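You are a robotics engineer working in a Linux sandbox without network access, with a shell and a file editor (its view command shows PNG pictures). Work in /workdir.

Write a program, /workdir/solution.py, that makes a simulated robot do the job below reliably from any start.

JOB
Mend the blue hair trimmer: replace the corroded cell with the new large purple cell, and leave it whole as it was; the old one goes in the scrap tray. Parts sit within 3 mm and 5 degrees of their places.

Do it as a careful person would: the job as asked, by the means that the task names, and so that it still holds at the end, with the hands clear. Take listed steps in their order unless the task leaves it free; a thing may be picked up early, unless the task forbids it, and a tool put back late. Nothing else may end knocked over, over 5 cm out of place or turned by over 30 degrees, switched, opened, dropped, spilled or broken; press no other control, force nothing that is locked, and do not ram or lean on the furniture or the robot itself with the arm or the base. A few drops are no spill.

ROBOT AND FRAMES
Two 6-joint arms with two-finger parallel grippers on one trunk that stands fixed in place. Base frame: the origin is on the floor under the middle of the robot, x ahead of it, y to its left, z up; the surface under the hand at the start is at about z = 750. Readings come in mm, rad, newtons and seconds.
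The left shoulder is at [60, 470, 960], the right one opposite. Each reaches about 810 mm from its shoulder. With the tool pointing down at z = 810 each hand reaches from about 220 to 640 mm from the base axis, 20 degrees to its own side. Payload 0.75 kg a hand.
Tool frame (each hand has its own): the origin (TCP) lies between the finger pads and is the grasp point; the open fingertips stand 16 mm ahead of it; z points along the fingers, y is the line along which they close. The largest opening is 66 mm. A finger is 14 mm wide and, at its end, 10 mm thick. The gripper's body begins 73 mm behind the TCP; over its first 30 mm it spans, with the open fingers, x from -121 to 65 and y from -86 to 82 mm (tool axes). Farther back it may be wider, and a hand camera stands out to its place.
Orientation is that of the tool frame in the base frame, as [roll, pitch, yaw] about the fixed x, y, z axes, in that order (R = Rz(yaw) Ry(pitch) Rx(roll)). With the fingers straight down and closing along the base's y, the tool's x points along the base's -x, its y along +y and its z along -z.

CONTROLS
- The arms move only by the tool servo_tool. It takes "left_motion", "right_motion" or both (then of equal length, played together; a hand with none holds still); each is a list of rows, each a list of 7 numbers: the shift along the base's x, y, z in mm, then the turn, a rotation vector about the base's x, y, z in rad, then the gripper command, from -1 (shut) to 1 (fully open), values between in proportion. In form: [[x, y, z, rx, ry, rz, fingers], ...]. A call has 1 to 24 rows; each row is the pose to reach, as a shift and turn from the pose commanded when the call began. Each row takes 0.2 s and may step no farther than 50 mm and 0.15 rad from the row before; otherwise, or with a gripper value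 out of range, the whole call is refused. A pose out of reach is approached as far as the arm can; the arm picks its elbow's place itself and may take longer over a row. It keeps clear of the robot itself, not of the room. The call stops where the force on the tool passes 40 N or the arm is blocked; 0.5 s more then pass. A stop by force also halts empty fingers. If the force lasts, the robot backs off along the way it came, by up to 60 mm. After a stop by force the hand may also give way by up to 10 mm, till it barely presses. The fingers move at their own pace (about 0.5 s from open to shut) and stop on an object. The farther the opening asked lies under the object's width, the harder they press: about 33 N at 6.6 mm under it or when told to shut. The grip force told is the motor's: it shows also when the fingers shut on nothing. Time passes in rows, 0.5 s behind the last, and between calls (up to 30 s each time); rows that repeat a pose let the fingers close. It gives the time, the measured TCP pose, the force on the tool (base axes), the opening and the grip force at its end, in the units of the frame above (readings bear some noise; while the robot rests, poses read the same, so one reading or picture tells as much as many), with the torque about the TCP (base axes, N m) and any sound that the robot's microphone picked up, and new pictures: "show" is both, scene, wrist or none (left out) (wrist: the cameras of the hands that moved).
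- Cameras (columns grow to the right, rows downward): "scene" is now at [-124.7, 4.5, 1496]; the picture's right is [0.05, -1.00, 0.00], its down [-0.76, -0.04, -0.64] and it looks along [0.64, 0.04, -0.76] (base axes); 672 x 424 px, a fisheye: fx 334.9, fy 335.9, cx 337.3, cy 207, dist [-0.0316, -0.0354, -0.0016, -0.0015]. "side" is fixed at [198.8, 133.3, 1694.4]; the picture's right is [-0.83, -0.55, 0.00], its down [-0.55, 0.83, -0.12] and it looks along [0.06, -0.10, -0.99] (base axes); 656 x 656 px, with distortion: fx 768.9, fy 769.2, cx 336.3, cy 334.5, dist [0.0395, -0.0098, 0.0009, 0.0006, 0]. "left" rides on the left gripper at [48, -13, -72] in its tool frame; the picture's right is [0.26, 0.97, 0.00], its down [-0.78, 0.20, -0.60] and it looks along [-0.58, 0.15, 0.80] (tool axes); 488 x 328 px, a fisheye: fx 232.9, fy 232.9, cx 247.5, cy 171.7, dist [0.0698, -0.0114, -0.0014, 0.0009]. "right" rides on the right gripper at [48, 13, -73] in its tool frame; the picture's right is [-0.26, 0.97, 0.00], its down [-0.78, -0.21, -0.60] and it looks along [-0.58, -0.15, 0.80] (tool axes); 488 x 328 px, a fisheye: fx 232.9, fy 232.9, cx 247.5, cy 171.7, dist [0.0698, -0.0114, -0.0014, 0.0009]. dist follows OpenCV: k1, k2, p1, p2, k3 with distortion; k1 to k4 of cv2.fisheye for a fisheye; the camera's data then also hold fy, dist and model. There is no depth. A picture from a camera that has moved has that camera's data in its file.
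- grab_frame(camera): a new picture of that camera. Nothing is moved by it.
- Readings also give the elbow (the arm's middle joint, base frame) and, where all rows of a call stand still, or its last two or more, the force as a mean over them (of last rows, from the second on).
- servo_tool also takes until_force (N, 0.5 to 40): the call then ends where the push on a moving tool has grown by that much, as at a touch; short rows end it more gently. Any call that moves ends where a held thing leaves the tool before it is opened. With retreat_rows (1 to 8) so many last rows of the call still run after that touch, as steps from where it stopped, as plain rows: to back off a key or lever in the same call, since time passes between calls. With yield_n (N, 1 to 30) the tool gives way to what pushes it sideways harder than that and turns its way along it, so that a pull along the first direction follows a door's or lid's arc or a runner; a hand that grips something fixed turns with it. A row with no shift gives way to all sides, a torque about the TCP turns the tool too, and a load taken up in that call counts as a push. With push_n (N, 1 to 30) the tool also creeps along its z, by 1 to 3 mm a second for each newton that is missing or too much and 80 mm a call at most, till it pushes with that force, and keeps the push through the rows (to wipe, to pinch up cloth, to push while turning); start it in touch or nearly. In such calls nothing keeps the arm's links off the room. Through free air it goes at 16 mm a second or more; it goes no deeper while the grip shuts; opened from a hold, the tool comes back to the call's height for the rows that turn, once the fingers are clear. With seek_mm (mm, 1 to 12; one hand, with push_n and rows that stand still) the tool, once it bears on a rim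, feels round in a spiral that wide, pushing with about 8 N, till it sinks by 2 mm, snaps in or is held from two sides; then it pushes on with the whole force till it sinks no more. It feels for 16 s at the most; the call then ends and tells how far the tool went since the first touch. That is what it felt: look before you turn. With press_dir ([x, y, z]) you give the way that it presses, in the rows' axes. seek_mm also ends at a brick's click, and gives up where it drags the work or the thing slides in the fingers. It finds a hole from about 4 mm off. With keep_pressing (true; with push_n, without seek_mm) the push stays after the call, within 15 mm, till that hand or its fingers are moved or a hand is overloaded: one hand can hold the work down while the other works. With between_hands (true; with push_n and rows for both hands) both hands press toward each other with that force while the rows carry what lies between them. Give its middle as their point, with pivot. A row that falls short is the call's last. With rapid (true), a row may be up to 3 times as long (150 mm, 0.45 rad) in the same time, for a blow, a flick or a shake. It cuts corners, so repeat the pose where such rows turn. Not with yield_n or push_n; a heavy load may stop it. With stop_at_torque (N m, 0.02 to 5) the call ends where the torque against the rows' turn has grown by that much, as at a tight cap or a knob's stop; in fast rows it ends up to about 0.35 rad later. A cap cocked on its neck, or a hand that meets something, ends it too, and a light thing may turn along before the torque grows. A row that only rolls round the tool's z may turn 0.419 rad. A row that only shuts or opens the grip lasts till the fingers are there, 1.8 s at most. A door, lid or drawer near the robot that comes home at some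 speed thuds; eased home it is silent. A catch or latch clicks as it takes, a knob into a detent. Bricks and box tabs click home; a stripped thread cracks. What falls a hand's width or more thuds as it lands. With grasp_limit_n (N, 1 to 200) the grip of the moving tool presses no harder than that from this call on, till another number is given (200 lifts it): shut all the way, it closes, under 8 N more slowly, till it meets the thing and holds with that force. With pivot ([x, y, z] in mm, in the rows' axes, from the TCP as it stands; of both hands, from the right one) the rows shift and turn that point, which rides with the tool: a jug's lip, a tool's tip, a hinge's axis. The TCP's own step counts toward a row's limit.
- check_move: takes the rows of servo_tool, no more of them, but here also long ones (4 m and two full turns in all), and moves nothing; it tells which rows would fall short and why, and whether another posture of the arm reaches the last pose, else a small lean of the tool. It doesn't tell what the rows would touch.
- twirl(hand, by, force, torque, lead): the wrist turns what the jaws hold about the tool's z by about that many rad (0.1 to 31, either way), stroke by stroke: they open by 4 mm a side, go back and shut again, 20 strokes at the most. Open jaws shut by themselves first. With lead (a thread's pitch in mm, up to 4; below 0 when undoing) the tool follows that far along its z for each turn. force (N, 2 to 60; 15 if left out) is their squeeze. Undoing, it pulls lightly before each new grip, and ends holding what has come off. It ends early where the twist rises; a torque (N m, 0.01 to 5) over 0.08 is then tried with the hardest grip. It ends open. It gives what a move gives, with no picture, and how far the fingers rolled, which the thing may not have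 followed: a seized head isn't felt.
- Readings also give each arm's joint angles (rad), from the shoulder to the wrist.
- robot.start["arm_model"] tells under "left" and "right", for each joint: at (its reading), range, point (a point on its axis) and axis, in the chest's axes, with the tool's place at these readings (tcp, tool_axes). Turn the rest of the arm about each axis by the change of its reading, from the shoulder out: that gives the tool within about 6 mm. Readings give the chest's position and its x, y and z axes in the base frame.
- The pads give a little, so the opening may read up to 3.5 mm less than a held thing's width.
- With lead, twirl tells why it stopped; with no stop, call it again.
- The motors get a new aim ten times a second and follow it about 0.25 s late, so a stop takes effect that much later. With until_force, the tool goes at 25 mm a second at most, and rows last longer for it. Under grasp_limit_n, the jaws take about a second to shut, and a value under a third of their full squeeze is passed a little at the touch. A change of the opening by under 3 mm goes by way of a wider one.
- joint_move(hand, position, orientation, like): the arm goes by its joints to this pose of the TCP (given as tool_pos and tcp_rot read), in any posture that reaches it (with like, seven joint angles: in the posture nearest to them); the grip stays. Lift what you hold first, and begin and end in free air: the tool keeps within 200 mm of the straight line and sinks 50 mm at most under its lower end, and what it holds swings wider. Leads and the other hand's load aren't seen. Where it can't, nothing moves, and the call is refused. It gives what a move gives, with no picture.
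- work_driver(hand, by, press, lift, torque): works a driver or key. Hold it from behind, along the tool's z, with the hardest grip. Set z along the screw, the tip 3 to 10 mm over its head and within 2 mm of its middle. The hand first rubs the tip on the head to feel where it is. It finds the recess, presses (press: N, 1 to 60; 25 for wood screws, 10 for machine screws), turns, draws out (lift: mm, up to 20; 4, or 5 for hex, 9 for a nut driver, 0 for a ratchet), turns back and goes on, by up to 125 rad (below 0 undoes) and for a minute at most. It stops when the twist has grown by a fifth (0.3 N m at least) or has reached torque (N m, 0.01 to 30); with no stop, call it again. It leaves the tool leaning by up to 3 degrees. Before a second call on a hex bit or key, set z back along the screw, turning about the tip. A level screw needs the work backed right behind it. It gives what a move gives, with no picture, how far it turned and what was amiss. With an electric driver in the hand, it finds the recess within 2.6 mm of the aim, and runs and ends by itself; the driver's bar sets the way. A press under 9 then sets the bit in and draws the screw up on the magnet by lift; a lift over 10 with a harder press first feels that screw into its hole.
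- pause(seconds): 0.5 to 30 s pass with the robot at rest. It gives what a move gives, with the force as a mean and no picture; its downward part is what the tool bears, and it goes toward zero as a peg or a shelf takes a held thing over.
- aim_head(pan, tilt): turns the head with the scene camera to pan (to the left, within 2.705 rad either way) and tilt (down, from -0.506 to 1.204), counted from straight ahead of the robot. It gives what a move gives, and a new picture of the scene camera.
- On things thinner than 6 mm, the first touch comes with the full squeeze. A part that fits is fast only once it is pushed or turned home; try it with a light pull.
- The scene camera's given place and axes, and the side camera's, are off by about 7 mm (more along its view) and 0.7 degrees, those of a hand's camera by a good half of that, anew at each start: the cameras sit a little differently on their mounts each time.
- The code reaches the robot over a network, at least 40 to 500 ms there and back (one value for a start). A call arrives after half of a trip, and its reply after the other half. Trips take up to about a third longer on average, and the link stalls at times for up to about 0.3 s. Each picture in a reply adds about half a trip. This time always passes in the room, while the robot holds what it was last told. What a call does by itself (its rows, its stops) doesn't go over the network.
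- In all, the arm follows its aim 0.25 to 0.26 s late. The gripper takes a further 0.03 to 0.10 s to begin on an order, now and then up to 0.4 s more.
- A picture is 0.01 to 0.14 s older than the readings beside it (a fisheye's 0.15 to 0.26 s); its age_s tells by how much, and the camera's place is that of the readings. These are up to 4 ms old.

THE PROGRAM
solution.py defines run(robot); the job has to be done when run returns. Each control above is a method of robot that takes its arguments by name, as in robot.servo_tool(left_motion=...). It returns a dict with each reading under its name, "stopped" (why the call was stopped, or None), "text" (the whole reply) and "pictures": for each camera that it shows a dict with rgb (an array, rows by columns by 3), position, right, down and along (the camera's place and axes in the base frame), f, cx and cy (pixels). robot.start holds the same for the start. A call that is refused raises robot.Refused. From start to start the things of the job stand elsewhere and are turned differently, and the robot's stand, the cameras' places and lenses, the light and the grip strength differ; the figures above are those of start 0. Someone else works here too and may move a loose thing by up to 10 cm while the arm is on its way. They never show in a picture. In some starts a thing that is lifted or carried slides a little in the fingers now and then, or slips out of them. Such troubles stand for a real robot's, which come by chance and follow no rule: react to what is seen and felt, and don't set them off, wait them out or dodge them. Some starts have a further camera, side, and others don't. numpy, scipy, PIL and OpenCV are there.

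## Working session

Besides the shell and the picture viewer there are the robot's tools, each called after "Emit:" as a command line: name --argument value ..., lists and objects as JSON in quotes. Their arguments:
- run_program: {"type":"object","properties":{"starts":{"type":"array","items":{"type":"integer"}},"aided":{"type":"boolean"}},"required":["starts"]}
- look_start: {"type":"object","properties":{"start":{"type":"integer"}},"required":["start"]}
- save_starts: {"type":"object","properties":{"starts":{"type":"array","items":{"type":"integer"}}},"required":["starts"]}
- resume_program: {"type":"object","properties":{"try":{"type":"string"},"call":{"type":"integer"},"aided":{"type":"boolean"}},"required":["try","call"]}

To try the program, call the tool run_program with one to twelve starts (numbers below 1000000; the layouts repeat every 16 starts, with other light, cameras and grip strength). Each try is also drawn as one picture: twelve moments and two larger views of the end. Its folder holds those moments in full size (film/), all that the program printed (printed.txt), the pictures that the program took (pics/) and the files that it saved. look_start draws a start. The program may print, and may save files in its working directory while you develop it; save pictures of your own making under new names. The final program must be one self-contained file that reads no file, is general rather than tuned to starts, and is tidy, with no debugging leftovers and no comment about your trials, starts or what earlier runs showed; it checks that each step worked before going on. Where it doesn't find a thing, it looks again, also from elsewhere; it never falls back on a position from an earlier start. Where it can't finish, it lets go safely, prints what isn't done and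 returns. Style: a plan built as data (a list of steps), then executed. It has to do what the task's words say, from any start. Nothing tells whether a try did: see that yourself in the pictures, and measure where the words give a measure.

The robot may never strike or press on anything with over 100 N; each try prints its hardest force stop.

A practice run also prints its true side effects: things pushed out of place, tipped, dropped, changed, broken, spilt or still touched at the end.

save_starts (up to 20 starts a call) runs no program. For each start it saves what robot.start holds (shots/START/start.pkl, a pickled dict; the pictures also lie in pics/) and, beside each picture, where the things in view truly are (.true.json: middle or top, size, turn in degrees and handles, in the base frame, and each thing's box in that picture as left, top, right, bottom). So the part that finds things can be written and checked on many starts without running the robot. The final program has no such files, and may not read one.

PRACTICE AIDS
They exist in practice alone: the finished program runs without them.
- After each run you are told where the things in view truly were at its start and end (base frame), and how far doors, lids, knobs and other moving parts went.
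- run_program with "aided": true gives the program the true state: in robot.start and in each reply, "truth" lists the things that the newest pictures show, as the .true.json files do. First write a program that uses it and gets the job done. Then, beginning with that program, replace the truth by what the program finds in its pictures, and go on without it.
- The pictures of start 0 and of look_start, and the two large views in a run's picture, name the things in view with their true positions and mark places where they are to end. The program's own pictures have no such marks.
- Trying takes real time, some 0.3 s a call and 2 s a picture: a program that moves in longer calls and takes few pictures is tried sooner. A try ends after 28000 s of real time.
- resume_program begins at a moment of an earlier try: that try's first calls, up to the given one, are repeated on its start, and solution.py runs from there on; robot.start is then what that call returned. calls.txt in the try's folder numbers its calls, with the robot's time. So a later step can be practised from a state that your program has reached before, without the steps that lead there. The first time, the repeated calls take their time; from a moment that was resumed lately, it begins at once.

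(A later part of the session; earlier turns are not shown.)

```bash
cd /workdir && cat src/j_job.py
```

```text
# ---------------------------------------------------------------- the job

HEAD_AIMS = [(0.1, 0.95), (0.55, 0.9), (-0.45, 0.9)]
ATTEMPTS = 7


class Part(Thing):
    """A thing that has a seat in the trimmer."""

    def __init__(self, belief, name, shape, fitting, seated):
        super().__init__(belief, name, shape)
        self.fitting, self.seated = fitting, seated


class Job:
    def __init__(self, robot):
        self.rig = Rig(robot)
        self.hands = self.left, self.right = self.rig.hands
        belief = self.rig.belief
        self.trimmer = Thing(belief, "trimmer", CLOSED)
        self.tray = Thing(belief, "scrap tray", scrap_tray())
        self.cover = Part(belief, "cover", loose_cover(), COVER_FITTING, True)
        self.old_cell = Part(belief, "corroded cell", loose_cell("pink"), CELL_FITTING, True)
        self.new_cell = Part(belief, "new cell", loose_cell("purple"), CELL_FITTING, False)
        self.things = [self.trimmer, self.tray, self.cover, self.old_cell, self.new_cell]
        self.head_error = np.zeros(3)
        self.bare = self.home = None

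    # ---- finding things

    def head_view(self, pan, tilt):
        self.park()
        self.rig.call("aim_head", pan=pan, tilt=tilt)
        view = self.rig.picture("scene")
        view.pose = shifted(view.pose, self.head_error)
        return view

    def viewpoints(self):
        """Pictures of the bench from the head, then from the hands held high over it."""
        for pan, tilt in HEAD_AIMS:
            yield self.head_view(pan, tilt)
        for hand, outward in zip(self.hands, (1, -1)):
            for x, y in ((300, 120), (300, 340), (450, 300), (420, 160)):
                self.work_with(hand).hover(tool_pose((x, y * outward, BENCH_Z + 190), 0, 0.3))
                yield hand.look()

    def examine(self, thing):
        """Look at a thing from close above; False if it isn't there."""
        options = [(hand, tool_pose((*thing.pose[:2, 3], BENCH_Z + 105), yaw_of(thing.pose) + heading, lean))
                   for hand in self.hands for heading in np.radians([0, 90, 180, 270]) for lean in (0.3, 0.6)]
        hand, tool = max(options, key=lambda option: min(option[0].margin(option[1]), 0.3)
                         - apart(option[0].pose, option[1])[0] / 5000)
        if hand.margin(tool) < 0:
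            return False
        self.work_with(hand).hover(tool)
        return hand.find(thing)

    def hunt(self, thing, views):
        """Follow up what the pictures show of a thing, until a hand's camera has it."""
        for view in views:
            for frame, _ in sightings(view, thing.shape):
                if self.within_reach(frame):
                    thing.put(frame)
                    if self.examine(thing):
                        return
        thing.lost = True
        raise Failure(f"the {thing.name} is nowhere to be seen")

    def within_reach(self, frame):
        return any(norm(frame[:2, 3] - hand.kinematics.shoulder[:2]) < 700 for hand in self.hands)

    def need(self, *things):
        """Find those of the things that have been lost."""
        for thing in things:
            if thing.lost:
                if thing.pose is None or not self.examine(thing):
                    self.hunt(thing, self.viewpoints())
                if isinstance(thing, Part):
                    self.see_if_seated(thing)

    def see_if_seated(self, part):
        miss = inverse(self.trimmer.pose @ part.fitting.seat) @ part.pose
        if norm(miss[:2, 3]) < 8 and miss[2, 3] < 8 and miss[0, 0] > 0.99:
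            self.seat(part)

    def seat(self, part):
        part.seated, part.pose, part.askew, self.trimmer.shape = True, None, False, part.fitting.fitted

    def room(self, without=None):
        things = [thing for thing in self.things if thing is not without and thing.pose is not None]
        return Room(self.bare, things, self.rig.taken)

    # ---- moving things

    def park(self):
        for hand in self.hands:
            hand.park()

    def work_with(self, hand):
        """Get the other hand out of the way."""
        self.hands[hand is self.left].park()
        return hand

    def pick_up_for(self, thing, grasps, goals, extra=lambda goal: 0.0):
        """Pick a thing up so that it can be put at one of the goals; if no hand can do both, hand it on."""
        room = self.room(thing)
        transfer = cheapest_transfer(ways_to_take(self.hands, thing.pose, grasps, room), goals, extra)
        if transfer.hand is None and len(goals) < 20:
            def onward(spot):
                return cheapest_transfer(ways_to_take(self.hands, spot, grasps, room), goals).cost
            self.move(thing, grasps, list(room.spots(thing.shape, goals[0][1]))[::7], onward)
            transfer = cheapest_transfer(ways_to_take(self.hands, thing.pose, grasps, room), goals)
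        if transfer.hand is None:
            raise Failure(f"no hand can move the {thing.name} as is needed")
        self.rig.tell(transfer.hand, "plan", transfer)
        self.work_with(transfer.hand).pick_up(thing, transfer.grasp)
        return transfer

    def move(self, thing, grasps, goals, extra=lambda goal: 0.0):
        transfer = self.pick_up_for(thing, grasps, goals, extra)
        transfer.hand.put_down(transfer.goal)

    def onward(self, hand, goals):
        """The best of the goals for what a hand holds."""
        transfer = cheapest_transfer(way_held(hand), goals)
        if transfer.hand is None:
            raise Failure(f"the {hand.side} hand can't take the {hand.load.name} where it has to go")
        self.rig.tell(hand, "plan", transfer)
        return transfer

    def set_aside(self, hand):
        """Put what a hand holds on a free part of the bench."""
        hand.put_down(self.onward(hand, self.room().spots(hand.load.shape, hand.pose @ hand.held)).goal)

    def bring_within_reach(self):
        """Lay the trimmer where both hands can work on it, unless it lies so already."""
        room = self.room(self.trimmer)
        grasps = [(self.left, NOSE_HOLD), (self.right, COVER_PULL), (self.left, SIDE_HOLD), (self.right, CELL_PULL)]

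        def awkwardness(frame, least_margin=0.08):
            total = 0.0
            for hand, grasp in grasps if self.cover.seated else grasps[2:]:
                if total < math.inf:
                    tool = frame @ grasp.frame
                    total += strain(hand, tool, least_margin) + crowding(tool, grasp.opening, room)
            return total

        if awkwardness(self.trimmer.pose, 0.04) > 25:
            self.move(self.trimmer, TRIMMER_GRASPS, list(room.spots(CLOSED, self.trimmer.pose)), awkwardness)

    def pull_off(self, part):
        """The left hand holds the trimmer down; the right one pulls a part off it and keeps it."""
        fitting = part.fitting
        self.bring_within_reach()
        self.work_with(self.left).take(self.trimmer, fitting.hold)
        self.right.take(self.trimmer, fitting.pull)
        self.left.press(fitting.hold_force)
        start, held_at = self.right.pose, self.left.pose
        self.right.adopt(part, inverse(fitting.pull.frame) @ fitting.seat)
        part.seated, self.trimmer.shape = False, fitting.bare
        for height in (5, 10, 16, 24, CARRY_HEIGHT):
            self.right.line(raised(start, height), step=8)
            self.rig.tell(self.right, f"pull {height}", start)
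        parting = (self.right.pose - start)[2, 3] - (self.left.pose - held_at)[2, 3]
        if parting < 20 or self.left.width < fitting.hold.width - 6:
            self.right.line(start, step=8)
            self.right.load = None
            self.seat(part)
            raise Failure(f"the {part.name} doesn't come off")
        self.rig.snapped = False
        self.left.let_go()
        self.left.park()
        self.right.confirm_load()

    def fetch(self, part, goals):
        """Get a part into a hand, off the trimmer or from where it lies. `goals` gives where it may go."""
        if not part.seated:
            return self.pick_up_for(part, part.fitting.grasps, goals())
        self.pull_off(part)
        return self.onward(self.right, goals())

    def set_in(self, part):
        """Carry a loose part to its seat, let it down into it, press it and let go."""
        fitting, self.rig.snapped = part.fitting, False
        self.bring_within_reach()
        hand = self.pick_up_for(part, fitting.grasps, [(0, self.trimmer.pose @ fitting.seat)]).hand
        lookouts = [shifted(fitting.seat, np.multiply(fitting.lookout, (1, side, 1))) for side in (1, -1)]
        lookouts.sort(key=lambda place: apart(self.trimmer.pose @ place, hand.pose)[0])
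        hand.carry(raised(self.trimmer.pose @ fitting.seat, CARRY_HEIGHT))
        for aside in (0, 1.5, -1.5):
            hand.sight(self.trimmer, lookouts)
            hand.carry(raised(self.trimmer.pose @ fitting.seat, 24))
            hand.confirm_load()
            seat = self.trimmer.pose @ shifted(fitting.seat, (aside, 0, 0))
            target = seat @ inverse(hand.held)
            hand.line(raised(target, 18))
            hand.settle(raised(target, 16))
            if hand.lower(seat, (12, 9, 6, 3, 0), 6) < 9:
                hand.push_home(PUSH_FORCE)
                self.seat(part)
                self.trimmer.put(self.trimmer.pose, 5)
                hand.let_go(fitting.clearance)
                return hand.track(self.trimmer, 50)
            hand.line(raised(target, 30), step=8)
        raise Failure(f"the {part.name} doesn't go down into its seat")

    def press_home(self, part):
        """Press with the shut fingertips on a part that lies in its seat, until it snaps."""
        for point in part.fitting.press_points:
            if not self.rig.snapped:
                touches = [Grasp(fingertips_at(point, heading, lean), 0, 0, cost) for heading, lean, cost in LEANS]
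                cost, hand, touch, _ = min(ways_to_take(self.hands, self.trimmer.pose, touches, self.room()),
                                           key=lambda way: way[0])
                if cost < math.inf:
                    self.work_with(hand).approach(self.trimmer, touch.frame, 0)
                    hand.push_home(PUSH_FORCE + 4)
                    hand.let_go()
                    hand.track(self.trimmer, 50)

    def install(self, part):
        """Snap a part into the trimmer. One that won't snap is taken out again for a fresh try."""
        self.need(self.trimmer, part)
        if not part.seated:
            self.set_in(part)
        self.press_home(part)
        if not self.rig.snapped:
            self.pull_off(part)
            raise Failure(f"the {part.name} doesn't snap in")

    # ---- steps

    def survey(self):
        view = self.head_view(*HEAD_AIMS[0])
        self.hunt(self.trimmer, itertools.chain([view], self.viewpoints()))
        for frame, _ in sightings(view, CLOSED):
            if apart(frame, self.trimmer.pose)[0] < 35:
                self.head_error += self.trimmer.pose[:3, 3] - frame[:3, 3]
                view.pose = shifted(view.pose, self.trimmer.pose[:3, 3] - frame[:3, 3])
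        self.bare = bare_bench(view)
        for thing in (self.new_cell, self.tray):
            seen = sightings(view, thing.shape, 1)
            if seen:
                thing.put(seen[0][0])
            else:
                self.hunt(thing, self.viewpoints())
        for thing in (self.trimmer, self.new_cell, self.tray):
            self.bare |= footprint(thing, 15)
        self.home = self.trimmer.pose

    def take_cover_off(self):
        cover = self.cover
        self.need(cover, self.trimmer)
        if cover.seated or (footprint(cover, 15) & footprint(self.trimmer, 0)).any():
            transfer = self.fetch(cover, lambda: list(self.room(cover).spots(cover.shape, self.trimmer.pose)))
            transfer.hand.put_down(transfer.goal)

    def scrapped(self):
        if self.old_cell.pose is None:
            return False
        place = inverse(self.tray.pose) @ self.old_cell.pose
        return covered(place[:3, 3], -50, 50, 38) and place[2, 3] < 24

    def scrap_old_cell(self):
        self.need(self.old_cell, self.tray, self.trimmer)
        if self.scrapped():
            return
        places = [(abs(math.sin(yaw)) * 3, flat_pose(0, 0, yaw, 13)) for yaw in np.radians(range(0, 360, 20))]
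        transfer = self.fetch(self.old_cell, lambda: [(cost, self.tray.pose @ place) for cost, place in places])
        place = inverse(self.tray.pose) @ transfer.goal
        transfer.hand.sight(self.tray, [raised(place, CARRY_HEIGHT + 10)])
        transfer.hand.put_down(self.tray.pose @ place, askew=True)
        if not self.scrapped():
            raise Failure("the corroded cell missed the scrap tray")

    def fit_new_cell(self):
        self.install(self.new_cell)

    def put_cover_on(self):
        self.install(self.cover)

    def put_trimmer_back(self):
        self.need(self.trimmer)
        distance, turn = apart(self.home, self.trimmer.pose)
        if distance > 20 or turn > 0.17:
            self.move(self.trimmer, TRIMMER_GRASPS, [(0, self.home)])

    # ---- trouble

    def clear_hands(self):
        """Set down what is still held, let go and park."""
        for hand in self.hands:
            if hand.load and hand.width < EMPTY_WIDTH:
                thing, place = hand.load, hand.pose @ hand.held
                thing.askew = thing.lost = True
                thing.put(flat_pose(*place[:2, 3], yaw_of(place), thing.shape.rest_z + 6))
                hand.load = None
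            if not hand.load and not hand.parked:
                hand.let_go(CELL_FITTING.clearance)
                hand.park()
        for hand in self.hands:
            if hand.load:
                hand.relax()
                hand.rise()
                self.set_aside(hand)
        self.park()

    def attempt(self, step):
        """Do a step, recovering from trouble and trying again; False if it can't be done."""
        for attempt in range(ATTEMPTS):
            try:
                if attempt:
                    self.clear_hands()
                step(self)
                return True
            except (Failure, self.rig.robot.Refused) as failure:
                print(f"Trouble: {failure}")
        return False


PLAN = [
    ("find the trimmer, the new cell and the scrap tray", Job.survey),
    ("take the cover off", Job.take_cover_off),
    ("put the corroded cell in the scrap tray", Job.scrap_old_cell),
    ("fit the new cell", Job.fit_new_cell),
    ("put the cover back on", Job.put_cover_on),
    ("put the trimmer back where it lay", Job.put_trimmer_back),
    ("take the hands clear", Job.park),
]


def run(robot):
    job = Job(robot)
    for index, (name, step) in enumerate(PLAN):
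        if not job.attempt(step):
            job.attempt(Job.clear_hands)
            print("Not done: " + "; ".join(name for name, _ in PLAN[index:]))
            return
    print("Done: the trimmer has its new cell and is closed; the corroded cell is in the scrap tray.")
```

```bash
cd /workdir && cat src/h_hand.py
```

```text
# ---------------------------------------------------------------- hands

# frame: the tool's pose in the thing's frame; opening: before closing; width: as read when holding;
# cost: how much less it is liked; roll: by how much a cell is taken askew about its own axis.
Grasp = namedtuple("Grasp", "frame opening width cost roll", defaults=(0.0, 0.0))
HOVER = 80.0
CARRY_HEIGHT = 45.0
EMPTY_WIDTH = 10.0


class Hand(Arm):
    """An arm with its camera and with what it holds."""

    def __init__(self, rig, side):
        super().__init__(rig, side)
        self.given_mount = inverse(self.read_pose) @ View(rig.reply["pictures"][side]).pose
        self.mount, self.mount_samples = self.given_mount, []
        self.load = self.held = None
        outward = 1 if side == "left" else -1
        self.rest = tool_pose((270, 400 * outward, 960), -0.4 * outward)
        self.parked = False

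    def send(self, commands):
        self.parked = False
        super().send(commands)
        if self.load and self.width < EMPTY_WIDTH:
            raise Failure(f"the {self.load.name} has slipped out of the fingers")

    def look(self, at_load=False):
        """A picture from the hand, with the camera's corrected pose and with what is in the way masked."""
        view = self.rig.picture(self.side)
        if self.width > 60 and len(self.mount_samples) < 7:
            self.measure_mount(view)
        view.pose = self.pose @ self.mount
        for hand in self.rig.hands:
            if apart(self.pose, hand.pose)[0] < 200:
                for finger in finger_solids(hand.width):
                    view.hide(finger, hand.pose)
        if self.load and not at_load:
            view.hide(Solid(self.load.shape.hull), self.pose @ self.held)
        return view

    def measure_mount(self, view):
        """Where the camera really sits, from where it sees the fingertips."""
        result = best_fit(view, finger_edges(self.width), inverse(self.given_mount),
                          (4, 4, 4, 0.003, 0.003, 0.003), lattice((12, 9, 12), (1.5, 1.5, 1.5)))
        if result.share > 0.7:
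            self.mount_samples.append(difference(self.given_mount, inverse(result.seen)))
            self.mount = moved(self.given_mount, np.median(self.mount_samples, axis=0))

    def match(self, view, thing, frame):
        """Fit a thing's shape to a picture near a pose."""
        tilt = self.rig.belief.tilt_doubt(self) + 0.015 + 0.1 * thing.askew
        roll = tilt if thing.shape.doubt[3] < 1 else 0.001
        shifts = lattice((20, 20, 18 if thing.askew else 6), (2, 2, 6))
        result = best_fit(view, thing.shape.edges, inverse(view.pose) @ frame, (20, 20, 8, roll, tilt, 0.1),
                          shifts, np.radians([-7, -3.5, 0, 3.5, 7]))
        return result._replace(share=0.0) if other_cell(view, thing.shape, result.seen) else result

    def find(self, thing, view=None):
        """Look for a thing where it was, then all over the picture. Finding it also corrects the readings."""
        view = view or self.look()
        self.rig.belief.drift(self)
        best = self.match(view, thing, thing.pose)
        if best.share < 0.8:
            for both in sightings(view, thing.shape, 2):
                for frame in both:
                    result = self.match(view, thing, frame)
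                    best = result if result.share > best.share + 0.05 else best
        self.rig.note(self, view, thing, best)
        if best.share < 0.6:
            return False
        found = view.pose @ best.seen
        distance, turn = apart(thing.pose, found)
        perched = found[2, 3] - thing.pose[2, 3] > 11 and thing.shape.mark and not thing.askew
        if distance > 30 or turn > 0.25 or perched:
            thing.askew = thing.askew or perched
            thing.put(found)
        thing.lost = False
        self.rig.belief.update(self, thing, found, best.information)
        return True

    def track(self, thing, tolerance, sure=True):
        """See that a thing still lies within so many mm of where it was taken to be."""
        before = thing.pose
        if not self.find(thing) and sure:
            thing.lost = True
            raise Failure(f"the {thing.name} isn't where it was")
        distance, turn = apart(before, thing.pose)
        if distance > tolerance or turn > 0.35:
            raise Moved(f"the {thing.name} lies elsewhere")

    def check_load(self):
        """Measure how the held thing sits in the fingers; False if that can't be made out."""
        view = self.look(at_load=True)
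        roll = 0.03 if self.load.shape.doubt[3] < 1 else 0.001
        result = best_fit(view, self.load.shape.edges, inverse(self.mount) @ self.held,
                          (10, 2, 6, roll, 0.15, 0.03), lattice((14, 2, 8), (2, 2, 2)))
        self.rig.note(self, view, self.load, result)
        if result.share >= 0.5:
            self.held = self.mount @ result.seen
        return result.share >= 0.5

    def confirm_load(self):
        if not self.check_load():
            raise Failure(f"the {self.load.name} doesn't sit in the fingers as it should")

    def hover(self, target):
        """Go, open, from anywhere to a pose over the bench."""
        self.rise()
        self.grip(FULL_OPENING)
        self.swing(target)

    def rise(self):
        """Get clear of the things on the bench: straight up, then back along the fingers."""
        lacking = BENCH_Z + 52 - self.pose[2, 3]
        if lacking > 3:
            self.line(raised(self.pose, lacking), step=8)
        lacking = BENCH_Z + 90 - self.pose[2, 3]
        if lacking > 10 and self.margin(backed(self.pose, lacking + 10)) > 0:
            self.line(backed(self.pose, lacking + 10))

    def park(self):
        if not self.parked:
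            if self.pose[2, 3] < BENCH_Z + 140:
                self.hover(self.rest)
            self.jump(self.rest)
            self.parked = True

    def approach(self, thing, frame, opening):
        """Bring the tool to a pose in a thing's frame, looking at the thing all the way down."""
        self.hover(backed(thing.pose @ frame, HOVER))
        self.track(thing, 35)
        self.grip(opening)
        self.line(raised(thing.pose @ frame, 30))
        self.track(thing, 15)
        self.line(raised(thing.pose @ frame, 24))
        self.settle(raised(thing.pose @ frame, 22))
        self.line(thing.pose @ frame, step=6)

    def take(self, thing, grasp):
        """Close the fingers on a thing."""
        frame = pose(axes=rotation((grasp.roll, 0, 0))) @ grasp.frame
        self.approach(thing, frame, grasp.opening)
        self.track(thing, 8, sure=False)
        self.settle(thing.pose @ frame)
        self.rig.tell(self, "at grasp", thing.pose @ frame)
        if abs(self.pose[2, 3] - (thing.pose @ frame)[2, 3]) > 3:
            raise Failure(f"the fingers don't get round the {thing.name}")
        self.grip(0)
        self.rig.tell(self, "gripped", thing.pose @ frame)
        if abs(self.width - grasp.width) > 2.5:
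            raise Failure(f"the fingers didn't close on the {thing.name}")
        thing.put(thing.pose, 2)

    def adopt(self, thing, held):
        """From now on a thing goes with the fingers."""
        self.load, self.held, thing.pose = thing, held, None

    def pick_up(self, thing, grasp):
        self.take(thing, grasp)
        self.adopt(thing, inverse(grasp.frame))
        self.line(raised(self.pose, CARRY_HEIGHT), step=10)
        self.confirm_load()

    def carry(self, place):
        """Take the held thing to a pose, keeping it level."""
        path = self.level_path(self.pose, place @ inverse(self.held))
        if path is None:
            raise Failure(f"the {self.load.name} can't be carried there")
        self.follow(path)

    def sight(self, target, places):
        """Carry the held thing to places in the frame of another thing, and see from there where that lies."""
        for _ in range(3):
            before, seen = target.pose, False
            for place in places:
                if self.margin(target.pose @ place @ inverse(self.held)) > 0.01:
                    self.carry(target.pose @ place)
                    seen |= self.find(target)
                if apart(before, target.pose)[0] > 30:
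                    break
            else:
                if seen:
                    return
                break
        target.lost = True
        raise Failure(f"the {target.name} isn't where it was")

    def lower(self, place, heights, give):
        """Let the held thing down by steps until it falls behind by so many mm; gives its height over a pose."""
        target = place @ inverse(self.held)
        for height in heights:
            self.line(raised(target, height), step=8)
            self.rig.tell(self, f"lower {height}", target)
            if self.pose[2, 3] - target[2, 3] - height > give:
                break
        return self.pose[2, 3] - target[2, 3]

    def push_home(self, most_force):
        """Press down harder and harder, until a step past the snap or up to so many newtons."""
        for force in range(0, most_force, 4):
            snapped = self.rig.snapped
            self.press(4)
            self.rig.tell(self, f"press {force + 4}", self.pose)
            if snapped:
                break

    def let_go(self, clearance=12.0):
        """Stop pressing, open by so many mm, and rise."""
        self.load = None
        self.relax()
        self.grip(min(max(self.opening, self.width + clearance), FULL_OPENING))
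        self.rise()

    def put_down(self, place, askew=False):
        """Set the held thing down at a pose, and see it lie there."""
        thing = self.load
        self.carry(raised(place, CARRY_HEIGHT))
        measured = self.check_load()
        heights = (14, 7, 3, -1, -5, -9, -13)
        if self.lower(place, heights if measured else (35, 28, 21) + heights, 3) > 11 and measured:
            self.line(raised(place @ inverse(self.held), CARRY_HEIGHT))
            self.rig.taken.append(place[:2, 3])
            raise Failure(f"something is in the way of the {thing.name}")
        thing.askew = askew or not measured
        thing.put(place, 5)
        self.let_go()
        self.track(thing, 50)


class Rig:
    """The robot and its latest readings. `snapped`: whether a part has been heard to snap in."""

    def __init__(self, robot):
        self.robot = robot
        self.reply = robot.start
        self.snapped = False
        self.taken = []
        self.belief = Belief()
        self.hands = [Hand(self, "left"), Hand(self, "right")]

    def call(self, name, **arguments):
        self.reply = self.listen(getattr(self.robot, name)(**arguments))
        return self.reply

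    def picture(self, camera):
        return View(self.listen(self.robot.grab_frame(camera=camera))["pictures"][camera])

    def listen(self, reply):
        self.snapped |= "snap" in str(reply.get("heard"))
        return reply

    def note(self, *details):
        pass

    def tell(self, *details):
        pass
```

```bash
cd /workdir && cat src/g_arm.py src/f_belief.py src/i_plan.py
```

```text
# ---------------------------------------------------------------- arms

# Joint friction and sag: how far the command leads a joint (rad) when it moves one way or the other.
LEAD_RISING = np.array([0.001, -0.005, 0.001, 0.005, 0.002, 0.001])
LEAD_FALLING = np.array([-0.001, -0.035, -0.014, -0.003, -0.005, -0.001])
JOINT_STIFFNESS = np.array([34.0, 205.0, 175.0, 8.0, 29.0, 8.0])
FULL_OPENING = 66.0
MAX_ROWS = 24


class Arm:
    """One arm. Poses are true ones: the readings, corrected by what its camera has seen."""

    def __init__(self, rig, side):
        self.rig, self.side = rig, side
        self.kinematics = Kinematics(rig.reply, side)
        self.command = self.read_pose
        self.opening = FULL_OPENING
        self.offset, self.turn = np.zeros(3), np.eye(3)
        self.states = rig.belief.extend(self, [5] * 3 + [0.04] * 3)
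        self.last_look = self.read_pose

    def reading(self, name):
        return self.rig.reply[f"{self.side}_{name}"]

    @property
    def read_pose(self):
        return pose(self.reading("tool_pos"), Rotation.from_euler("xyz", self.reading("tcp_rot")).as_matrix())

    @property
    def pose(self):
        read = self.read_pose
        return pose(read[:3, 3] + self.offset, self.turn @ read[:3, :3])

    @property
    def width(self):
        return self.reading("width")

    def correct(self, change):
        self.offset, self.turn = self.offset + change[:3], rotation(change[3:]) @ self.turn

    def as_read(self, frame):
        return pose(frame[:3, 3] - self.offset, self.turn.T @ frame[:3, :3])

    def margin(self, frame):
        return self.kinematics.margin(self.as_read(frame))

    def send(self, commands):
        """Play commanded poses."""
        fingers = float(np.clip(2 * self.opening / FULL_OPENING - 1, -1, 1))
        for first in range(0, len(commands), MAX_ROWS):
            part = commands[first:first + MAX_ROWS]
            rows = [[*map(float, difference(self.command, frame)), fingers] for frame in part]
            reply = self.rig.call("servo_tool", **{self.side + "_motion": rows})
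            self.command = part[-1]
            if reply["stopped"] or "out of reach" in reply["text"]:
                for arm in self.rig.hands if reply["stopped"] else [self]:
                    arm.command = arm.read_pose
                raise Failure(reply["stopped"] or f"the {self.side} arm fell short")

    def lead(self):
        """How far the command is ahead of each joint now."""
        return self.kinematics.joints(self.command) - self.kinematics.joints(self.read_pose)

    def follow(self, path):
        """Pass through poses, commanding each joint ahead by what its friction takes."""
        before, lead = self.kinematics.joints(self.read_pose), self.lead()
        commands = [self.command]
        for frame in path:
            q = self.kinematics.joints(self.as_read(frame))
            rising, falling = q - before > 0.002, q - before < -0.002
            lead = np.where(rising, LEAD_RISING, np.where(falling, LEAD_FALLING, lead))
            before = np.where(rising | falling, q, before)
            change = difference(commands[-1], self.kinematics.forward(q + lead))
            count = math.ceil(max(norm(change[:3]) / 45, norm(change[3:]) / 0.14, 1))
            commands += [moved(commands[-1], change * (i + 1) / count) for i in range(count)]
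        self.send(commands[1:] + commands[-1:])

    def line(self, target, step=20.0):
        start = self.pose
        change = difference(start, target)
        count = math.ceil(max(norm(change[:3]) / step, norm(change[3:]) / 0.07, 1))
        self.follow([moved(start, change * (i + 1) / count) for i in range(count)])

    def swing(self, target):
        """Long move by the joints, in an arch over the straight line."""
        start = self.pose
        first, last = (self.kinematics.joints(self.as_read(frame)) for frame in (start, target))
        arch = min(0.3 * norm(target[:3, 3] - start[:3, 3]), 50)
        path = [start]
        for share in np.linspace(0, 1, 201):
            read = self.kinematics.forward(first + (last - first) * share)
            frame = pose(read[:3, 3] + self.offset, self.turn @ read[:3, :3])
            height = start[2, 3] + (target[2, 3] - start[2, 3]) * share + 4 * arch * share * (1 - share)
            lifted = raised(frame, max(height - frame[2, 3], 0))
            frame = lifted if self.margin(lifted) > 0 else frame
            change = difference(path[-1], frame)
            if norm(change[:3]) > 24 or norm(change[3:]) > 0.1 or share == 1:
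                path.append(frame)
        self.follow(path[1:])

    def level_path(self, start, end):
        """A path that keeps a held thing level, or None if the arm can't follow any."""
        return next((path for path in level_paths(start, end) if min(map(self.margin, path)) > 0), None)

    def settle(self, target):
        """Creep onto a pose that is already near: a joint that has stuck short is led a little more."""
        for _ in range(4):
            miss = difference(self.pose, target)
            if norm(miss[:3]) < 0.7 and norm(miss[3:]) < 0.009:
                return
            q, lead = self.kinematics.joints(self.as_read(target)), self.lead()
            way = q - self.kinematics.joints(self.read_pose)
            lead = np.where(way > 0.001, np.maximum(lead, LEAD_RISING - 0.002),
                            np.where(way < -0.001, np.minimum(lead, LEAD_FALLING + 0.002), lead))
            self.send([self.kinematics.forward(q + lead)] * 2)

    def wind_to(self, q):
        start = self.kinematics.joints(self.command)
        self.send([self.kinematics.forward(start + (q - start) * share) for share in (0.33, 0.67, 1, 1)])

    def press(self, force):
        """Press down harder by so many newtons, by winding up each joint by its share."""
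        torques = self.kinematics.torques(self.kinematics.joints(self.read_pose), -UP * force)
        self.wind_to(self.kinematics.joints(self.command) + torques / JOINT_STIFFNESS)

    def relax(self):
        """Stay in place and stop pressing."""
        self.wind_to(self.kinematics.joints(self.read_pose) + (LEAD_RISING + LEAD_FALLING) / 2)

    def grip(self, opening):
        if opening != self.opening:
            self.opening = opening
            self.send([self.command] * 3)

    def jump(self, target):
        """Move by joint_move, which also makes the commanded pose known."""
        read = self.as_read(target)
        self.rig.call("joint_move", hand=self.side, position=read[:3, 3].tolist(),
                      orientation=Rotation.from_matrix(read[:3, :3]).as_euler("xyz").tolist())
        self.command = read


# ---------------------------------------------------------------- where things are

class Thing:
    """A thing of the job. Its pose is None while it is held or sits in the trimmer."""

    def __init__(self, belief, name, shape):
        self.belief, self.name, self.shape = belief, name, shape
        self.states = belief.extend(self, [1] * 6)
        self.pose = None
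        self.askew = self.lost = False

    def correct(self, change):
        if self.pose is not None:
            self.pose = moved(self.pose, change)

    def put(self, frame, doubt=15.0):
        """Take the thing to lie at a pose, give or take so many mm; flat on the bench unless it is askew."""
        self.pose = frame if self.askew else flat_pose(*frame[:2, 3], yaw_of(frame), self.shape.rest_z)
        loose = float(self.askew)
        self.belief.forget(self.states, (doubt, doubt, 10 * loose, 0.1 * loose, 0.1 * loose, doubt * 0.005))


class Belief:
    """Kalman filter over the errors of the arms' readings and the poses of the things."""

    def __init__(self):
        self.covariance = np.zeros((0, 0))
        self.owners = []

    def extend(self, owner, spread):
        self.owners.append(owner)
        first = len(self.covariance)
        self.covariance = linalg.block_diag(self.covariance, np.diag(np.square(spread)))
        return np.arange(first, first + len(spread))

    def forget(self, states, spread):
        self.covariance[states, :] = self.covariance[:, states] = 0
        self.loosen(states, spread)

    def loosen(self, states, spread):
        self.covariance[states, states] += np.square(spread)

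    def tilt_doubt(self, owner):
        return math.sqrt(self.covariance[owner.states[3:5], owner.states[3:5]].max())

    def drift(self, arm):
        """The errors change with the arm's posture."""
        change = difference(arm.last_look, arm.read_pose)
        way, angle = norm(change[:3]), min(norm(change[3:]), 1.5)
        self.loosen(arm.states, [0.3 + 0.008 * way + 5 * angle] * 3 + [0.002 + 4e-5 * way + 0.025 * angle] * 3)
        arm.last_look = arm.read_pose

    def update(self, arm, thing, found, information):
        """Take in a pose at which an arm's camera has found a thing."""
        axes = linalg.block_diag(found[:3, :3], found[:3, :3])
        noise = np.linalg.inv(information / 2 + np.diag([1e-4] * 3 + [1.0] * 3))
        noise += np.diag(np.square(thing.shape.doubt))
        noise = axes @ noise @ axes.T
        slopes = np.zeros((6, len(self.covariance)))
        slopes[:, arm.states] = -np.eye(6)
        slopes[:3, arm.states[3:]] = np.cross(np.eye(3), found[:3, 3] - arm.pose[:3, 3])
        slopes[:, thing.states] = np.eye(6)
        miss = difference(thing.pose, found)
        for states, spread in ((thing.states, (10, 10, 0, 0, 0, 0.1)), (arm.states, [5] * 3 + [0.03] * 3),
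                               (None, None)):
            weight = np.linalg.inv(slopes @ self.covariance @ slopes.T + noise)
            if states is None or miss @ weight @ miss < 14:
                break
            self.loosen(states, spread)
        gain = self.covariance @ slopes.T @ weight
        self.covariance -= gain @ slopes @ self.covariance
        self.covariance = (self.covariance + self.covariance.T) / 2
        change = gain @ miss
        for owner in self.owners:
            owner.correct(change[owner.states])


# ---------------------------------------------------------------- choosing hands, grasps and places

# The left hand holds the trimmer down while the right one pulls.
NOSE_HOLD = Grasp(tool_pose((-78, 0, 22), math.pi, 0.5), FULL_OPENING, 41.5)
COVER_PULL = Grasp(tool_pose((-14, 0, 30.5), 0, 0.5), FULL_OPENING, 45)
SIDE_HOLD = Grasp(tool_pose((-22, 0, 18.5), math.pi, 0.58), FULL_OPENING, 45)
CELL_PULL = Grasp(fingertips_at((43, 0, 7), 0, 0.25), 19, 16.4)

LEANS = [(heading, lean, 4 * abs(lean - 0.25)) for heading in (0, math.pi) for lean in (0, 0.25, 0.45)]
TRIMMER_GRASPS = [Grasp(fingertips_at((x, 0, 4.5), heading, lean), FULL_OPENING, 45, cost + abs(x - 5) / 15)
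                  for x in (-20, 5, 30) for heading, lean, cost in LEANS]
COVER_GRASPS = [Grasp(fingertips_at((x, 0, 16), heading, lean), FULL_OPENING, 45, cost + abs(x - 12) / 15)
                for x in (-12, 12, 36) for heading, lean, cost in LEANS]
# Fingers that lean toward the plus end grip farther from it, to clear the ribs of the cell's cradle.
CELL_GRASPS = [Grasp(fingertips_at((-8 + 13 * lean * bool(heading), 0, -4), heading, lean), 32, 16.4,
                     cost + 15 * abs(roll), roll)
               for roll in (0, -0.2, 0.2) for heading, lean, cost in LEANS]

# How a part goes into the trimmer. seat: its pose there; fitted, bare: the trimmer's shape with and without it;
# hold, hold_force: how the trimmer is held down while the part is pulled off by the grasp pull; grasps: for
# picking it up loose; lookout: where to hold it to see past it; clearance: how far the fingers can open at
# the seat; press_points: where the fingertips may press it home, clear of the switch.
Fitting = namedtuple("Fitting", "seat fitted bare hold hold_force pull grasps lookout clearance press_points")
COVER_FITTING = Fitting(pose(), CLOSED, LOADED, NOSE_HOLD, 8, COVER_PULL, COVER_GRASPS, (0, 50, 32), 12,
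                        [(30, 0, 27), (-28, 0, 27), (65, 0, 27)])
CELL_FITTING = Fitting(CELL_SEAT, LOADED, EMPTY, SIDE_HOLD, 15, CELL_PULL, CELL_GRASPS, (0, 26, 26), 2.2,
                       [(52, 0, 22), (38, 0, 22), (66, 0, 22)])
PUSH_FORCE = 12

Transfer = namedtuple("Transfer", "cost hand grasp goal")


def strain(hand, tool, least_margin=0.03):
    """The cost of working at a tool pose close to the arm's limits."""
    margin = hand.margin(tool)
    if margin > least_margin:
        margin = min(margin, hand.margin(raised(tool, CARRY_HEIGHT)), hand.margin(backed(tool, HOVER)))
    return (max(0.25 - margin, 0) / 0.08) ** 2 if margin > least_margin else math.inf


def crowding(tool, opening, room):
    """The cost of having the fingers or the gripper's body close to other things."""
    parts = transform(tool, [(3, opening / 2 + 6, 12), (3, -opening / 2 - 6, 12), (-115, 0, -80)])
    lacking = np.clip(16 - room.at(parts), 0, 30) * (parts[:, 2] - BENCH_Z < (25, 25, 35))
    return np.square(lacking / (8, 8, 20)).sum()


def cheapest_transfer(starts, goals, extra=lambda goal: 0.0):
    """The cheapest way to take a thing from one of (cost, hand, grasp, tool pose) to one of (cost, pose).

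    `extra` is a further cost of a goal that takes longer to work out.
    """
    best = Transfer(math.inf, None, None, None)
    starts = sorted(starts, key=lambda start: start[0])
    for goal_cost, goal in sorted(goals, key=lambda goal: goal[0]):
        if goal_cost + starts[0][0] >= best.cost:
            break
        goal_cost += extra(goal)
        for start_cost, hand, grasp, tool in starts:
            if goal_cost + start_cost >= best.cost:
                break
            cost = goal_cost + start_cost + strain(hand, goal @ grasp.frame)
            if cost < best.cost and hand.level_path(raised(tool, CARRY_HEIGHT),
                                                    raised(goal @ grasp.frame, CARRY_HEIGHT)):
                best = Transfer(cost, hand, grasp, goal)
    return best


def ways_to_take(hands, frame, grasps, room):
    """(cost, hand, grasp, tool pose) for a thing that lies at a pose."""
    for grasp in grasps:
        tool = frame @ pose(axes=rotation((grasp.roll, 0, 0))) @ grasp.frame
        for hand in hands:
            yield grasp.cost + strain(hand, tool) + crowding(tool, grasp.opening, room), hand, grasp, tool


def way_held(hand):
    """The like for what a hand holds already."""
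    return [(0.0, hand, Grasp(inverse(hand.held), hand.width + 12, hand.width), raised(hand.pose, -CARRY_HEIGHT))]
```

```bash
cd /workdir && cat src/e_shapes.py src/e_top.py
```

```text
# ---------------------------------------------------------------- shapes (mm)
# The trimmer's frame lies on the bench under its middle, x toward the tail; the cover shares it.
# A cell's frame is at its middle, with the white plus end toward -x.

DARKER = (-0.33, -0.33, -0.33)
BRIGHTER = (0.33, 0.33, 0.33)
LESS_RED = (-0.7, -0.3, 0.0)
MORE_RED = (0.7, 0.3, 0.0)
BODY_HALF_WIDTH = CubicSpline((-59.5, -30, 0, 30, 60, 90), (21.2, 22.57, 22.36, 22.25, 21.1, 19.2))
RIM_Z = 11.5
CELL_SEAT = pose((52.3, 0, 13))

# edges: what is fitted to a picture; hull: points round the thing; rest_z: its frame's height on the
# bench; body: (colour, from x, to x, half width, height) of the patch that it is sought by; mark: the
# like of a patch that tells its ends apart; doubt: how well a fit can tell its three shifts and three turns.
Shape = namedtuple("Shape", "edges hull rest_z body mark doubt")


def body_outline(inset):
    corner, radius = np.linspace(math.pi / 2, 0, 7), 8 - inset
    x = np.r_[np.linspace(-59.5, 83.5, 14), 85.5 + radius * np.cos(corner)]
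    return np.c_[x, BODY_HALF_WIDTH(x) - 8 + radius * np.r_[np.ones(14), np.sin(corner)]]


def nose_outline(inset):
    corner, radius = np.linspace(0, math.pi / 2, 7), 8.2 - inset
    x = np.r_[-82.3 - radius * np.cos(corner), -59.5]
    return np.c_[x, np.interp(x, (-88, -59.5), (19.3, 21.7)) - 8.2 + radius * np.r_[np.sin(corner), 1]]


def rounded(side_z, face_z):
    """(height, inset) pairs of a rounded edge between a side and the top or bottom face."""
    return [(side_z + (face_z - side_z) * math.sin(angle), abs(face_z - side_z) * (1 - math.cos(angle)))
            for angle in np.linspace(0, math.pi / 2, 6)]


def housing(outline, levels):
    half = np.array([(x, y, z) for z, inset in levels for x, y in outline(inset)])
    return np.vstack([half, half * (1, -1, 1)])


def patch(first, last, half_width, z, radius=0.5):
    """A closed clockwise line round a level rectangle with rounded corners."""
    angles = np.linspace(0, math.pi / 2, 6)
    x, y = (last - first) / 2 - radius * (1 - np.sin(angles)), half_width - radius * (1 - np.cos(angles))
    x, y = np.r_[x, x[::-1], -x, -x[::-1], x[0]], np.r_[y, -y[::-1], -y, y[::-1], y[0]]
    return np.c_[x + (first + last) / 2, y, np.full(len(x), z)]


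def cylinder(first, last, radius, z=0.0, flat=0.0):
    angles = np.linspace(0, 2 * math.pi, 33)
    y = radius * np.cos(angles) + flat * np.sign(np.cos(angles))
    return np.vstack([np.c_[np.full(33, x), y, z + radius * np.sin(angles)] for x in (first, last)])


def ring(x, radius, z, tint):
    points = cylinder(x, x, radius, z)[:33][::-1]
    return Seam(points, points - (x, 0, z), tint)


NOSE = housing(nose_outline, rounded(5, 0) + rounded(22.3, 26))
BUTTON = Seam(patch(-7.6, 12.8, 6.6, 29.2, 6.3), UP, MORE_RED)


def closed_trimmer():
    body = housing(body_outline, rounded(5, 0) + rounded(23, 27))
    edges = [Solid(body, LESS_RED, [Solid(NOSE + (1.5, 0, 0))]),
             Solid(NOSE, None, [Solid(body - (1.5, 0, 0))]),
             Seam([(-59.5, -17.5, 27), (-59.5, 17.5, 27)], UP, LESS_RED), BUTTON]
    x = np.linspace(-58, 84, 15)
    for side in (1, -1):
        line = np.c_[x, side * BODY_HALF_WIDTH(x), np.full(15, RIM_Z)]
        edges.append(Seam(line[::side], (0, side, 0), (-0.3, 0, 1.0)))
    return Shape(edges, np.vstack([body, NOSE]), BENCH_Z,
                 ("blue", -59, 93, 20, 23), ("grey", -88, -63, 17), (0.3, 0.3, 0.5, 0.02, 0.008, 0.005))


def loose_cover():
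    body = housing(body_outline, [(RIM_Z, 0)] + rounded(23, 27))
    return Shape([Solid(body, LESS_RED), BUTTON], body, BENCH_Z - 9.7,
                 ("blue", -59, 93, 20, 23), ("white", -6, 11, 5), (0.3, 0.3, 0.6, 0.03, 0.008, 0.005))


def open_trimmer(loaded):
    body = housing(body_outline, rounded(5, 0) + [(RIM_Z, -0.2)])
    nose = Solid(NOSE, None, [Solid(body - (1.5, 0, 0))])
    motor = Solid(cylinder(-47.5, -10.9, 10.6, 11.5, 3.8), BRIGHTER, [nose])
    cell = [Solid(cylinder(19.8, 84.7, 9.5, 13), (0.6, 0, 0.3))] if loaded else []
    contact = Solid(np.vstack([patch(14.6, 18.1, 7.1, z) for z in (8, 17.3)]), (1.0, -0.5, -0.5), [motor] + cell)
    side = np.c_[body_outline(1.8), np.full(21, RIM_Z)]
    edges = [nose, motor, contact,
             Solid(body, DARKER, [Solid(NOSE + (1.5, 0, 0)), motor] + cell),
             Seam(np.vstack([side, side[::-1] * (1, -1, 1)]), UP, DARKER, [motor, nose] + cell),
             Seam(patch(-7.9, 12.5, 14.3, 7.7), UP, (-0.5, 0, 1.0), [motor, contact] + cell),
             Seam(patch(-2.7, 7.3, 5, 15.2), UP, (0.6, 0.3, 0), [motor, contact])]
    if loaded:
        edges += cell + [ring(34.1, 9.5, 13, (0.5, -1.5, 0.5))]
    else:
        edges += [Seam(patch(33.4, 44.1, 5.8, 1.5), UP, BRIGHTER, [motor, contact]),
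                  Seam(patch(44.1, 71.5, 4.5, 1.5), UP, DARKER, [motor, contact])]
    return Shape(edges, np.vstack([body, NOSE]), BENCH_Z,
                 ("grey", -88, 92, 20, 12), ("blue", -8, 12, 13), (0.3, 0.3, 0.6, 0.04, 0.01, 0.005))


def loose_cell(colour):
    sleeve = Solid(cylinder(-17.4, 32.5, 8.9), (0.7, -1.5, 0.8), [Solid(cylinder(-31.6, -16.4, 8.9))])
    cap = Solid(cylinder(-31.6, -17.4, 8.9), None, [Solid(cylinder(-18.4, 32.5, 8.9))])
    return Shape([sleeve, cap, ring(-17.4, 8.9, 0, (0, -1, 0))], cylinder(-32.5, 32.5, 9), BENCH_Z + 9,
                 (colour, -17, 32, 7.5, 2), ("white", -31, -19, 7), (0.3, 0.3, 0.8, 3.0, 0.03, 0.008))


def scrap_tray():
    walls = np.vstack([patch(-58, 58, 46, z, 8) for z in (0, 24)])
    return Shape([Solid(walls, (0.7, -1.0, -0.2))], walls, BENCH_Z,
                 ("red", -56, 56, 44, 15), None, (2, 2, 15, 0.1, 0.1, 0.03))


CLOSED, LOADED, EMPTY = closed_trimmer(), open_trimmer(True), open_trimmer(False)


def finger_edges(width):
    """The fingertips' outline as the hand's camera sees it, in the tool frame."""
    edges = []
    for side in (1, -1):
        line = np.array([(14.8, 16.3, -15), (8.9, 0.5, 17), (-1.5, 0.5, 15.8), (-19.9, 5.6, -35)])
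        line = ((line + (0, width / 2, 0)) * (1, side, 1))[::-side]
        for start, end in zip(line, line[1:]):
            trim = 1.2 * unit(end - start)
            edges.append(Seam([start + trim, end - trim], (0.5, 0, -0.85), DARKER))
    return edges


def finger_solids(width):
    tip = np.array([(14.8, 16.3, -15), (8.9, 0.5, 17), (-1.5, 0.5, 15.8), (-19.9, 5.6, -35),
                    (-30, 8, -62), (20, 6, -35), (24, 40, -45), (20, 40, -70)])
    return [Solid((tip + (0, width / 2, 0)) * (1, side, 1)) for side in (1, -1)]


# ---------------------------------------------------------------- searching the bench from above

MAP_STEP = 2.5
MAP_CORNER = np.array([170.0, -650.0])
MAP_POINTS = MAP_CORNER + MAP_STEP * np.moveaxis(np.mgrid[:220, :520], 0, -1)


def top_view(view, z):
    """Log colours of the level plane at a height, on the map's grid, and where the picture shows it."""
    pixels = view.project(transform(inverse(view.pose), np.dstack([MAP_POINTS, np.full(MAP_POINTS.shape[:2], z)])))
    return np.log(view.sample(view.rgb, pixels) + 8), view.sample(np.float32(view.hidden == 0), pixels) > 0.99


def likeness(colour, logs, shown):
    """How much (0 to 1) each point of a top view has the named colour."""
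    red, blue = logs[..., 0] - logs[..., 1], logs[..., 2] - logs[..., 1]
    magenta = np.clip(np.minimum(red, blue) / 0.2, 0, 1)
    bluish = np.clip((blue - red + 0.2) / 0.3, 0, 1)
    measures = {
        "blue": lambda: (blue - red) / 0.3 - magenta,
        "grey": lambda: np.maximum((blue - red + 0.22) / 0.18, magenta),
        "purple": lambda: magenta * bluish,
        "pink": lambda: magenta * (1.2 - bluish),
        "red": lambda: np.minimum((red - 0.45) / 0.25, (blue + 0.7 * red) / 0.2 - 0.5) - magenta,
        "white": lambda: (logs.min(2) - cv2.blur(logs.min(2), (15, 15))) / 0.3,
    }
    return np.float32(np.clip(measures[colour](), 0, 1) * shown)


def other_cell(view, shape, seen):
    """Whether what fits a cell's shape is the other cell: the two differ only in colour."""
    if shape.body[0] not in ("pink", "purple"):
        return False
    pixels = view.project(transform(seen, lattice((20, 4, 0), (4, 4, 1)) + (9, 0, 0)))
    return np.median(likeness(shape.body[0], np.log(view.sample(view.rgb, pixels[None]) + 8), True)) < 0.5


def covered(points, first, last, half_width):
    """Which points, given in a thing's frame, lie on a rectangle along its x."""
    return (points[..., 0] >= first) & (points[..., 0] <= last) & (np.abs(points[..., 1]) <= half_width)


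def sightings(view, shape, count=3):
    """Where a picture shows a shape's colours, the likeliest first: pairs of poses, one for each way round."""
    colour, first, last, half_width, height = shape.body
    logs, shown = top_view(view, shape.rest_z + height)
    body, half_length = likeness(colour, logs, shown), (last - first) / 2
    size = int(math.hypot(half_length + 15, half_width + 15) / MAP_STEP)
    offsets = MAP_STEP * np.moveaxis(np.mgrid[-size:size + 1, -size:size + 1], 0, -1)
    best, yaws = np.zeros_like(body), np.zeros_like(body)
    for yaw in np.radians(range(0, 180, 5)):
        points = offsets @ rotation(UP * yaw)[:2, :2]
        inner = covered(points, -half_length, half_length, half_width)
        around = (covered(points, -half_length - 14, half_length + 14, half_width + 14)
                  & ~covered(points, -half_length - 4, half_length + 4, half_width + 4))
        kernel = np.float32(inner / inner.sum() - 1.5 * around / around.sum())
        score = cv2.filter2D(body, -1, kernel, borderType=cv2.BORDER_REPLICATE)
        yaws[score > best] = yaw
        best = np.maximum(best, score)

    def marked(frame):
        local = (MAP_POINTS - frame[:2, 3]) @ frame[:2, :2]
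        return likeness(shape.mark[0], logs, shown)[covered(local, *shape.mark[1:])].sum() if shape.mark else 0

    found = []
    while len(found) < count and best.max() > 0.2:
        index = np.unravel_index(best.argmax(), best.shape)
        both = [flat_pose(*MAP_POINTS[index], yaws[index] + turn, shape.rest_z) @ pose((-(first + last) / 2, 0, 0))
                for turn in (0, math.pi)]
        found.append(sorted(both, key=marked, reverse=True))
        best[np.linalg.norm(MAP_POINTS - MAP_POINTS[index], axis=2) < half_length + 20] = 0
    return found


def bare_bench(view):
    """The map's points that show bare bench: large, bright, even areas and the joints between them."""
    logs, shown = top_view(view, BENCH_Z + 4)
    logs = cv2.GaussianBlur(logs, (0, 0), 0.8)
    slope = np.hypot(*np.gradient(logs, axis=(0, 1))).max(2)
    warm = logs[..., 2] - logs[..., 0] < 0.05
    even = shown & warm & (slope < 0.035) & (logs[..., 1] > np.percentile(logs[shown, 1], 80) - 0.8)
    labels, _ = ndimage.label(ndimage.binary_opening(even, iterations=2))
    largest = np.argsort(-np.bincount(labels.ravel(), minlength=3)[1:])[:2] + 1
    gaps = [ndimage.distance_transform_edt(labels != label) if (labels == label).sum() > 2500
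            else np.full(labels.shape, 99.0) for label in largest]
    bare = (np.minimum(*gaps) <= 2) | (gaps[0] + gaps[1] <= 11)
    specks, _ = ndimage.label(~bare)
    return bare | (np.bincount(specks.ravel())[specks] < 40)


def footprint(thing, border):
    low, high = thing.shape.hull.min(0) - border, thing.shape.hull.max(0) + border
    return covered((MAP_POINTS - thing.pose[:2, 3]) @ thing.pose[:2, :2], low[0], high[0], high[1])


class Room:
    """How much bare bench there is round each point, with the given things in the way."""

    def __init__(self, bare, things, taken):
        for point in taken:
            bare = bare & (np.linalg.norm(MAP_POINTS - point, axis=2) > 60)
        for thing in things:
            bare = bare & ~footprint(thing, 0)
        self.distances = (ndimage.distance_transform_edt(bare) - ndimage.distance_transform_edt(~bare)) * MAP_STEP

    def at(self, points):
        index = np.round((points[..., :2] - MAP_CORNER) / MAP_STEP).astype(int)
        index = np.clip(index, 0, np.array(self.distances.shape) - 1)
        return self.distances[index[..., 0], index[..., 1]]

    def spots(self, shape, near):
        """(cost, pose) of the free places for a shape: roomy ones, and those like the pose `near`, are cheap."""
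        low, high = shape.hull.min(0), shape.hull.max(0)
        spine = np.linspace(low[0] + high[1], high[0] - high[1], 7)
        places = near[:2, 3] + lattice((400, 600, 0), (20, 20, 1))[:, :2]
        for turn in np.radians(range(-180, 180, 10)):
            yaw = yaw_of(near) + turn
            gaps = self.at(places[:, None] + spine[:, None] * (math.cos(yaw), math.sin(yaw))).min(1) - high[1]
            costs = (np.linalg.norm(places - near[:2, 3], axis=1) / 120 + abs(turn)
                     + (np.maximum(45 - gaps, 0) / 12) ** 2)
            axes = rotation(UP * yaw)
            for place, cost in zip(places[gaps > 8], costs[gaps > 8]):
                yield cost, pose((*place, shape.rest_z), axes)
```

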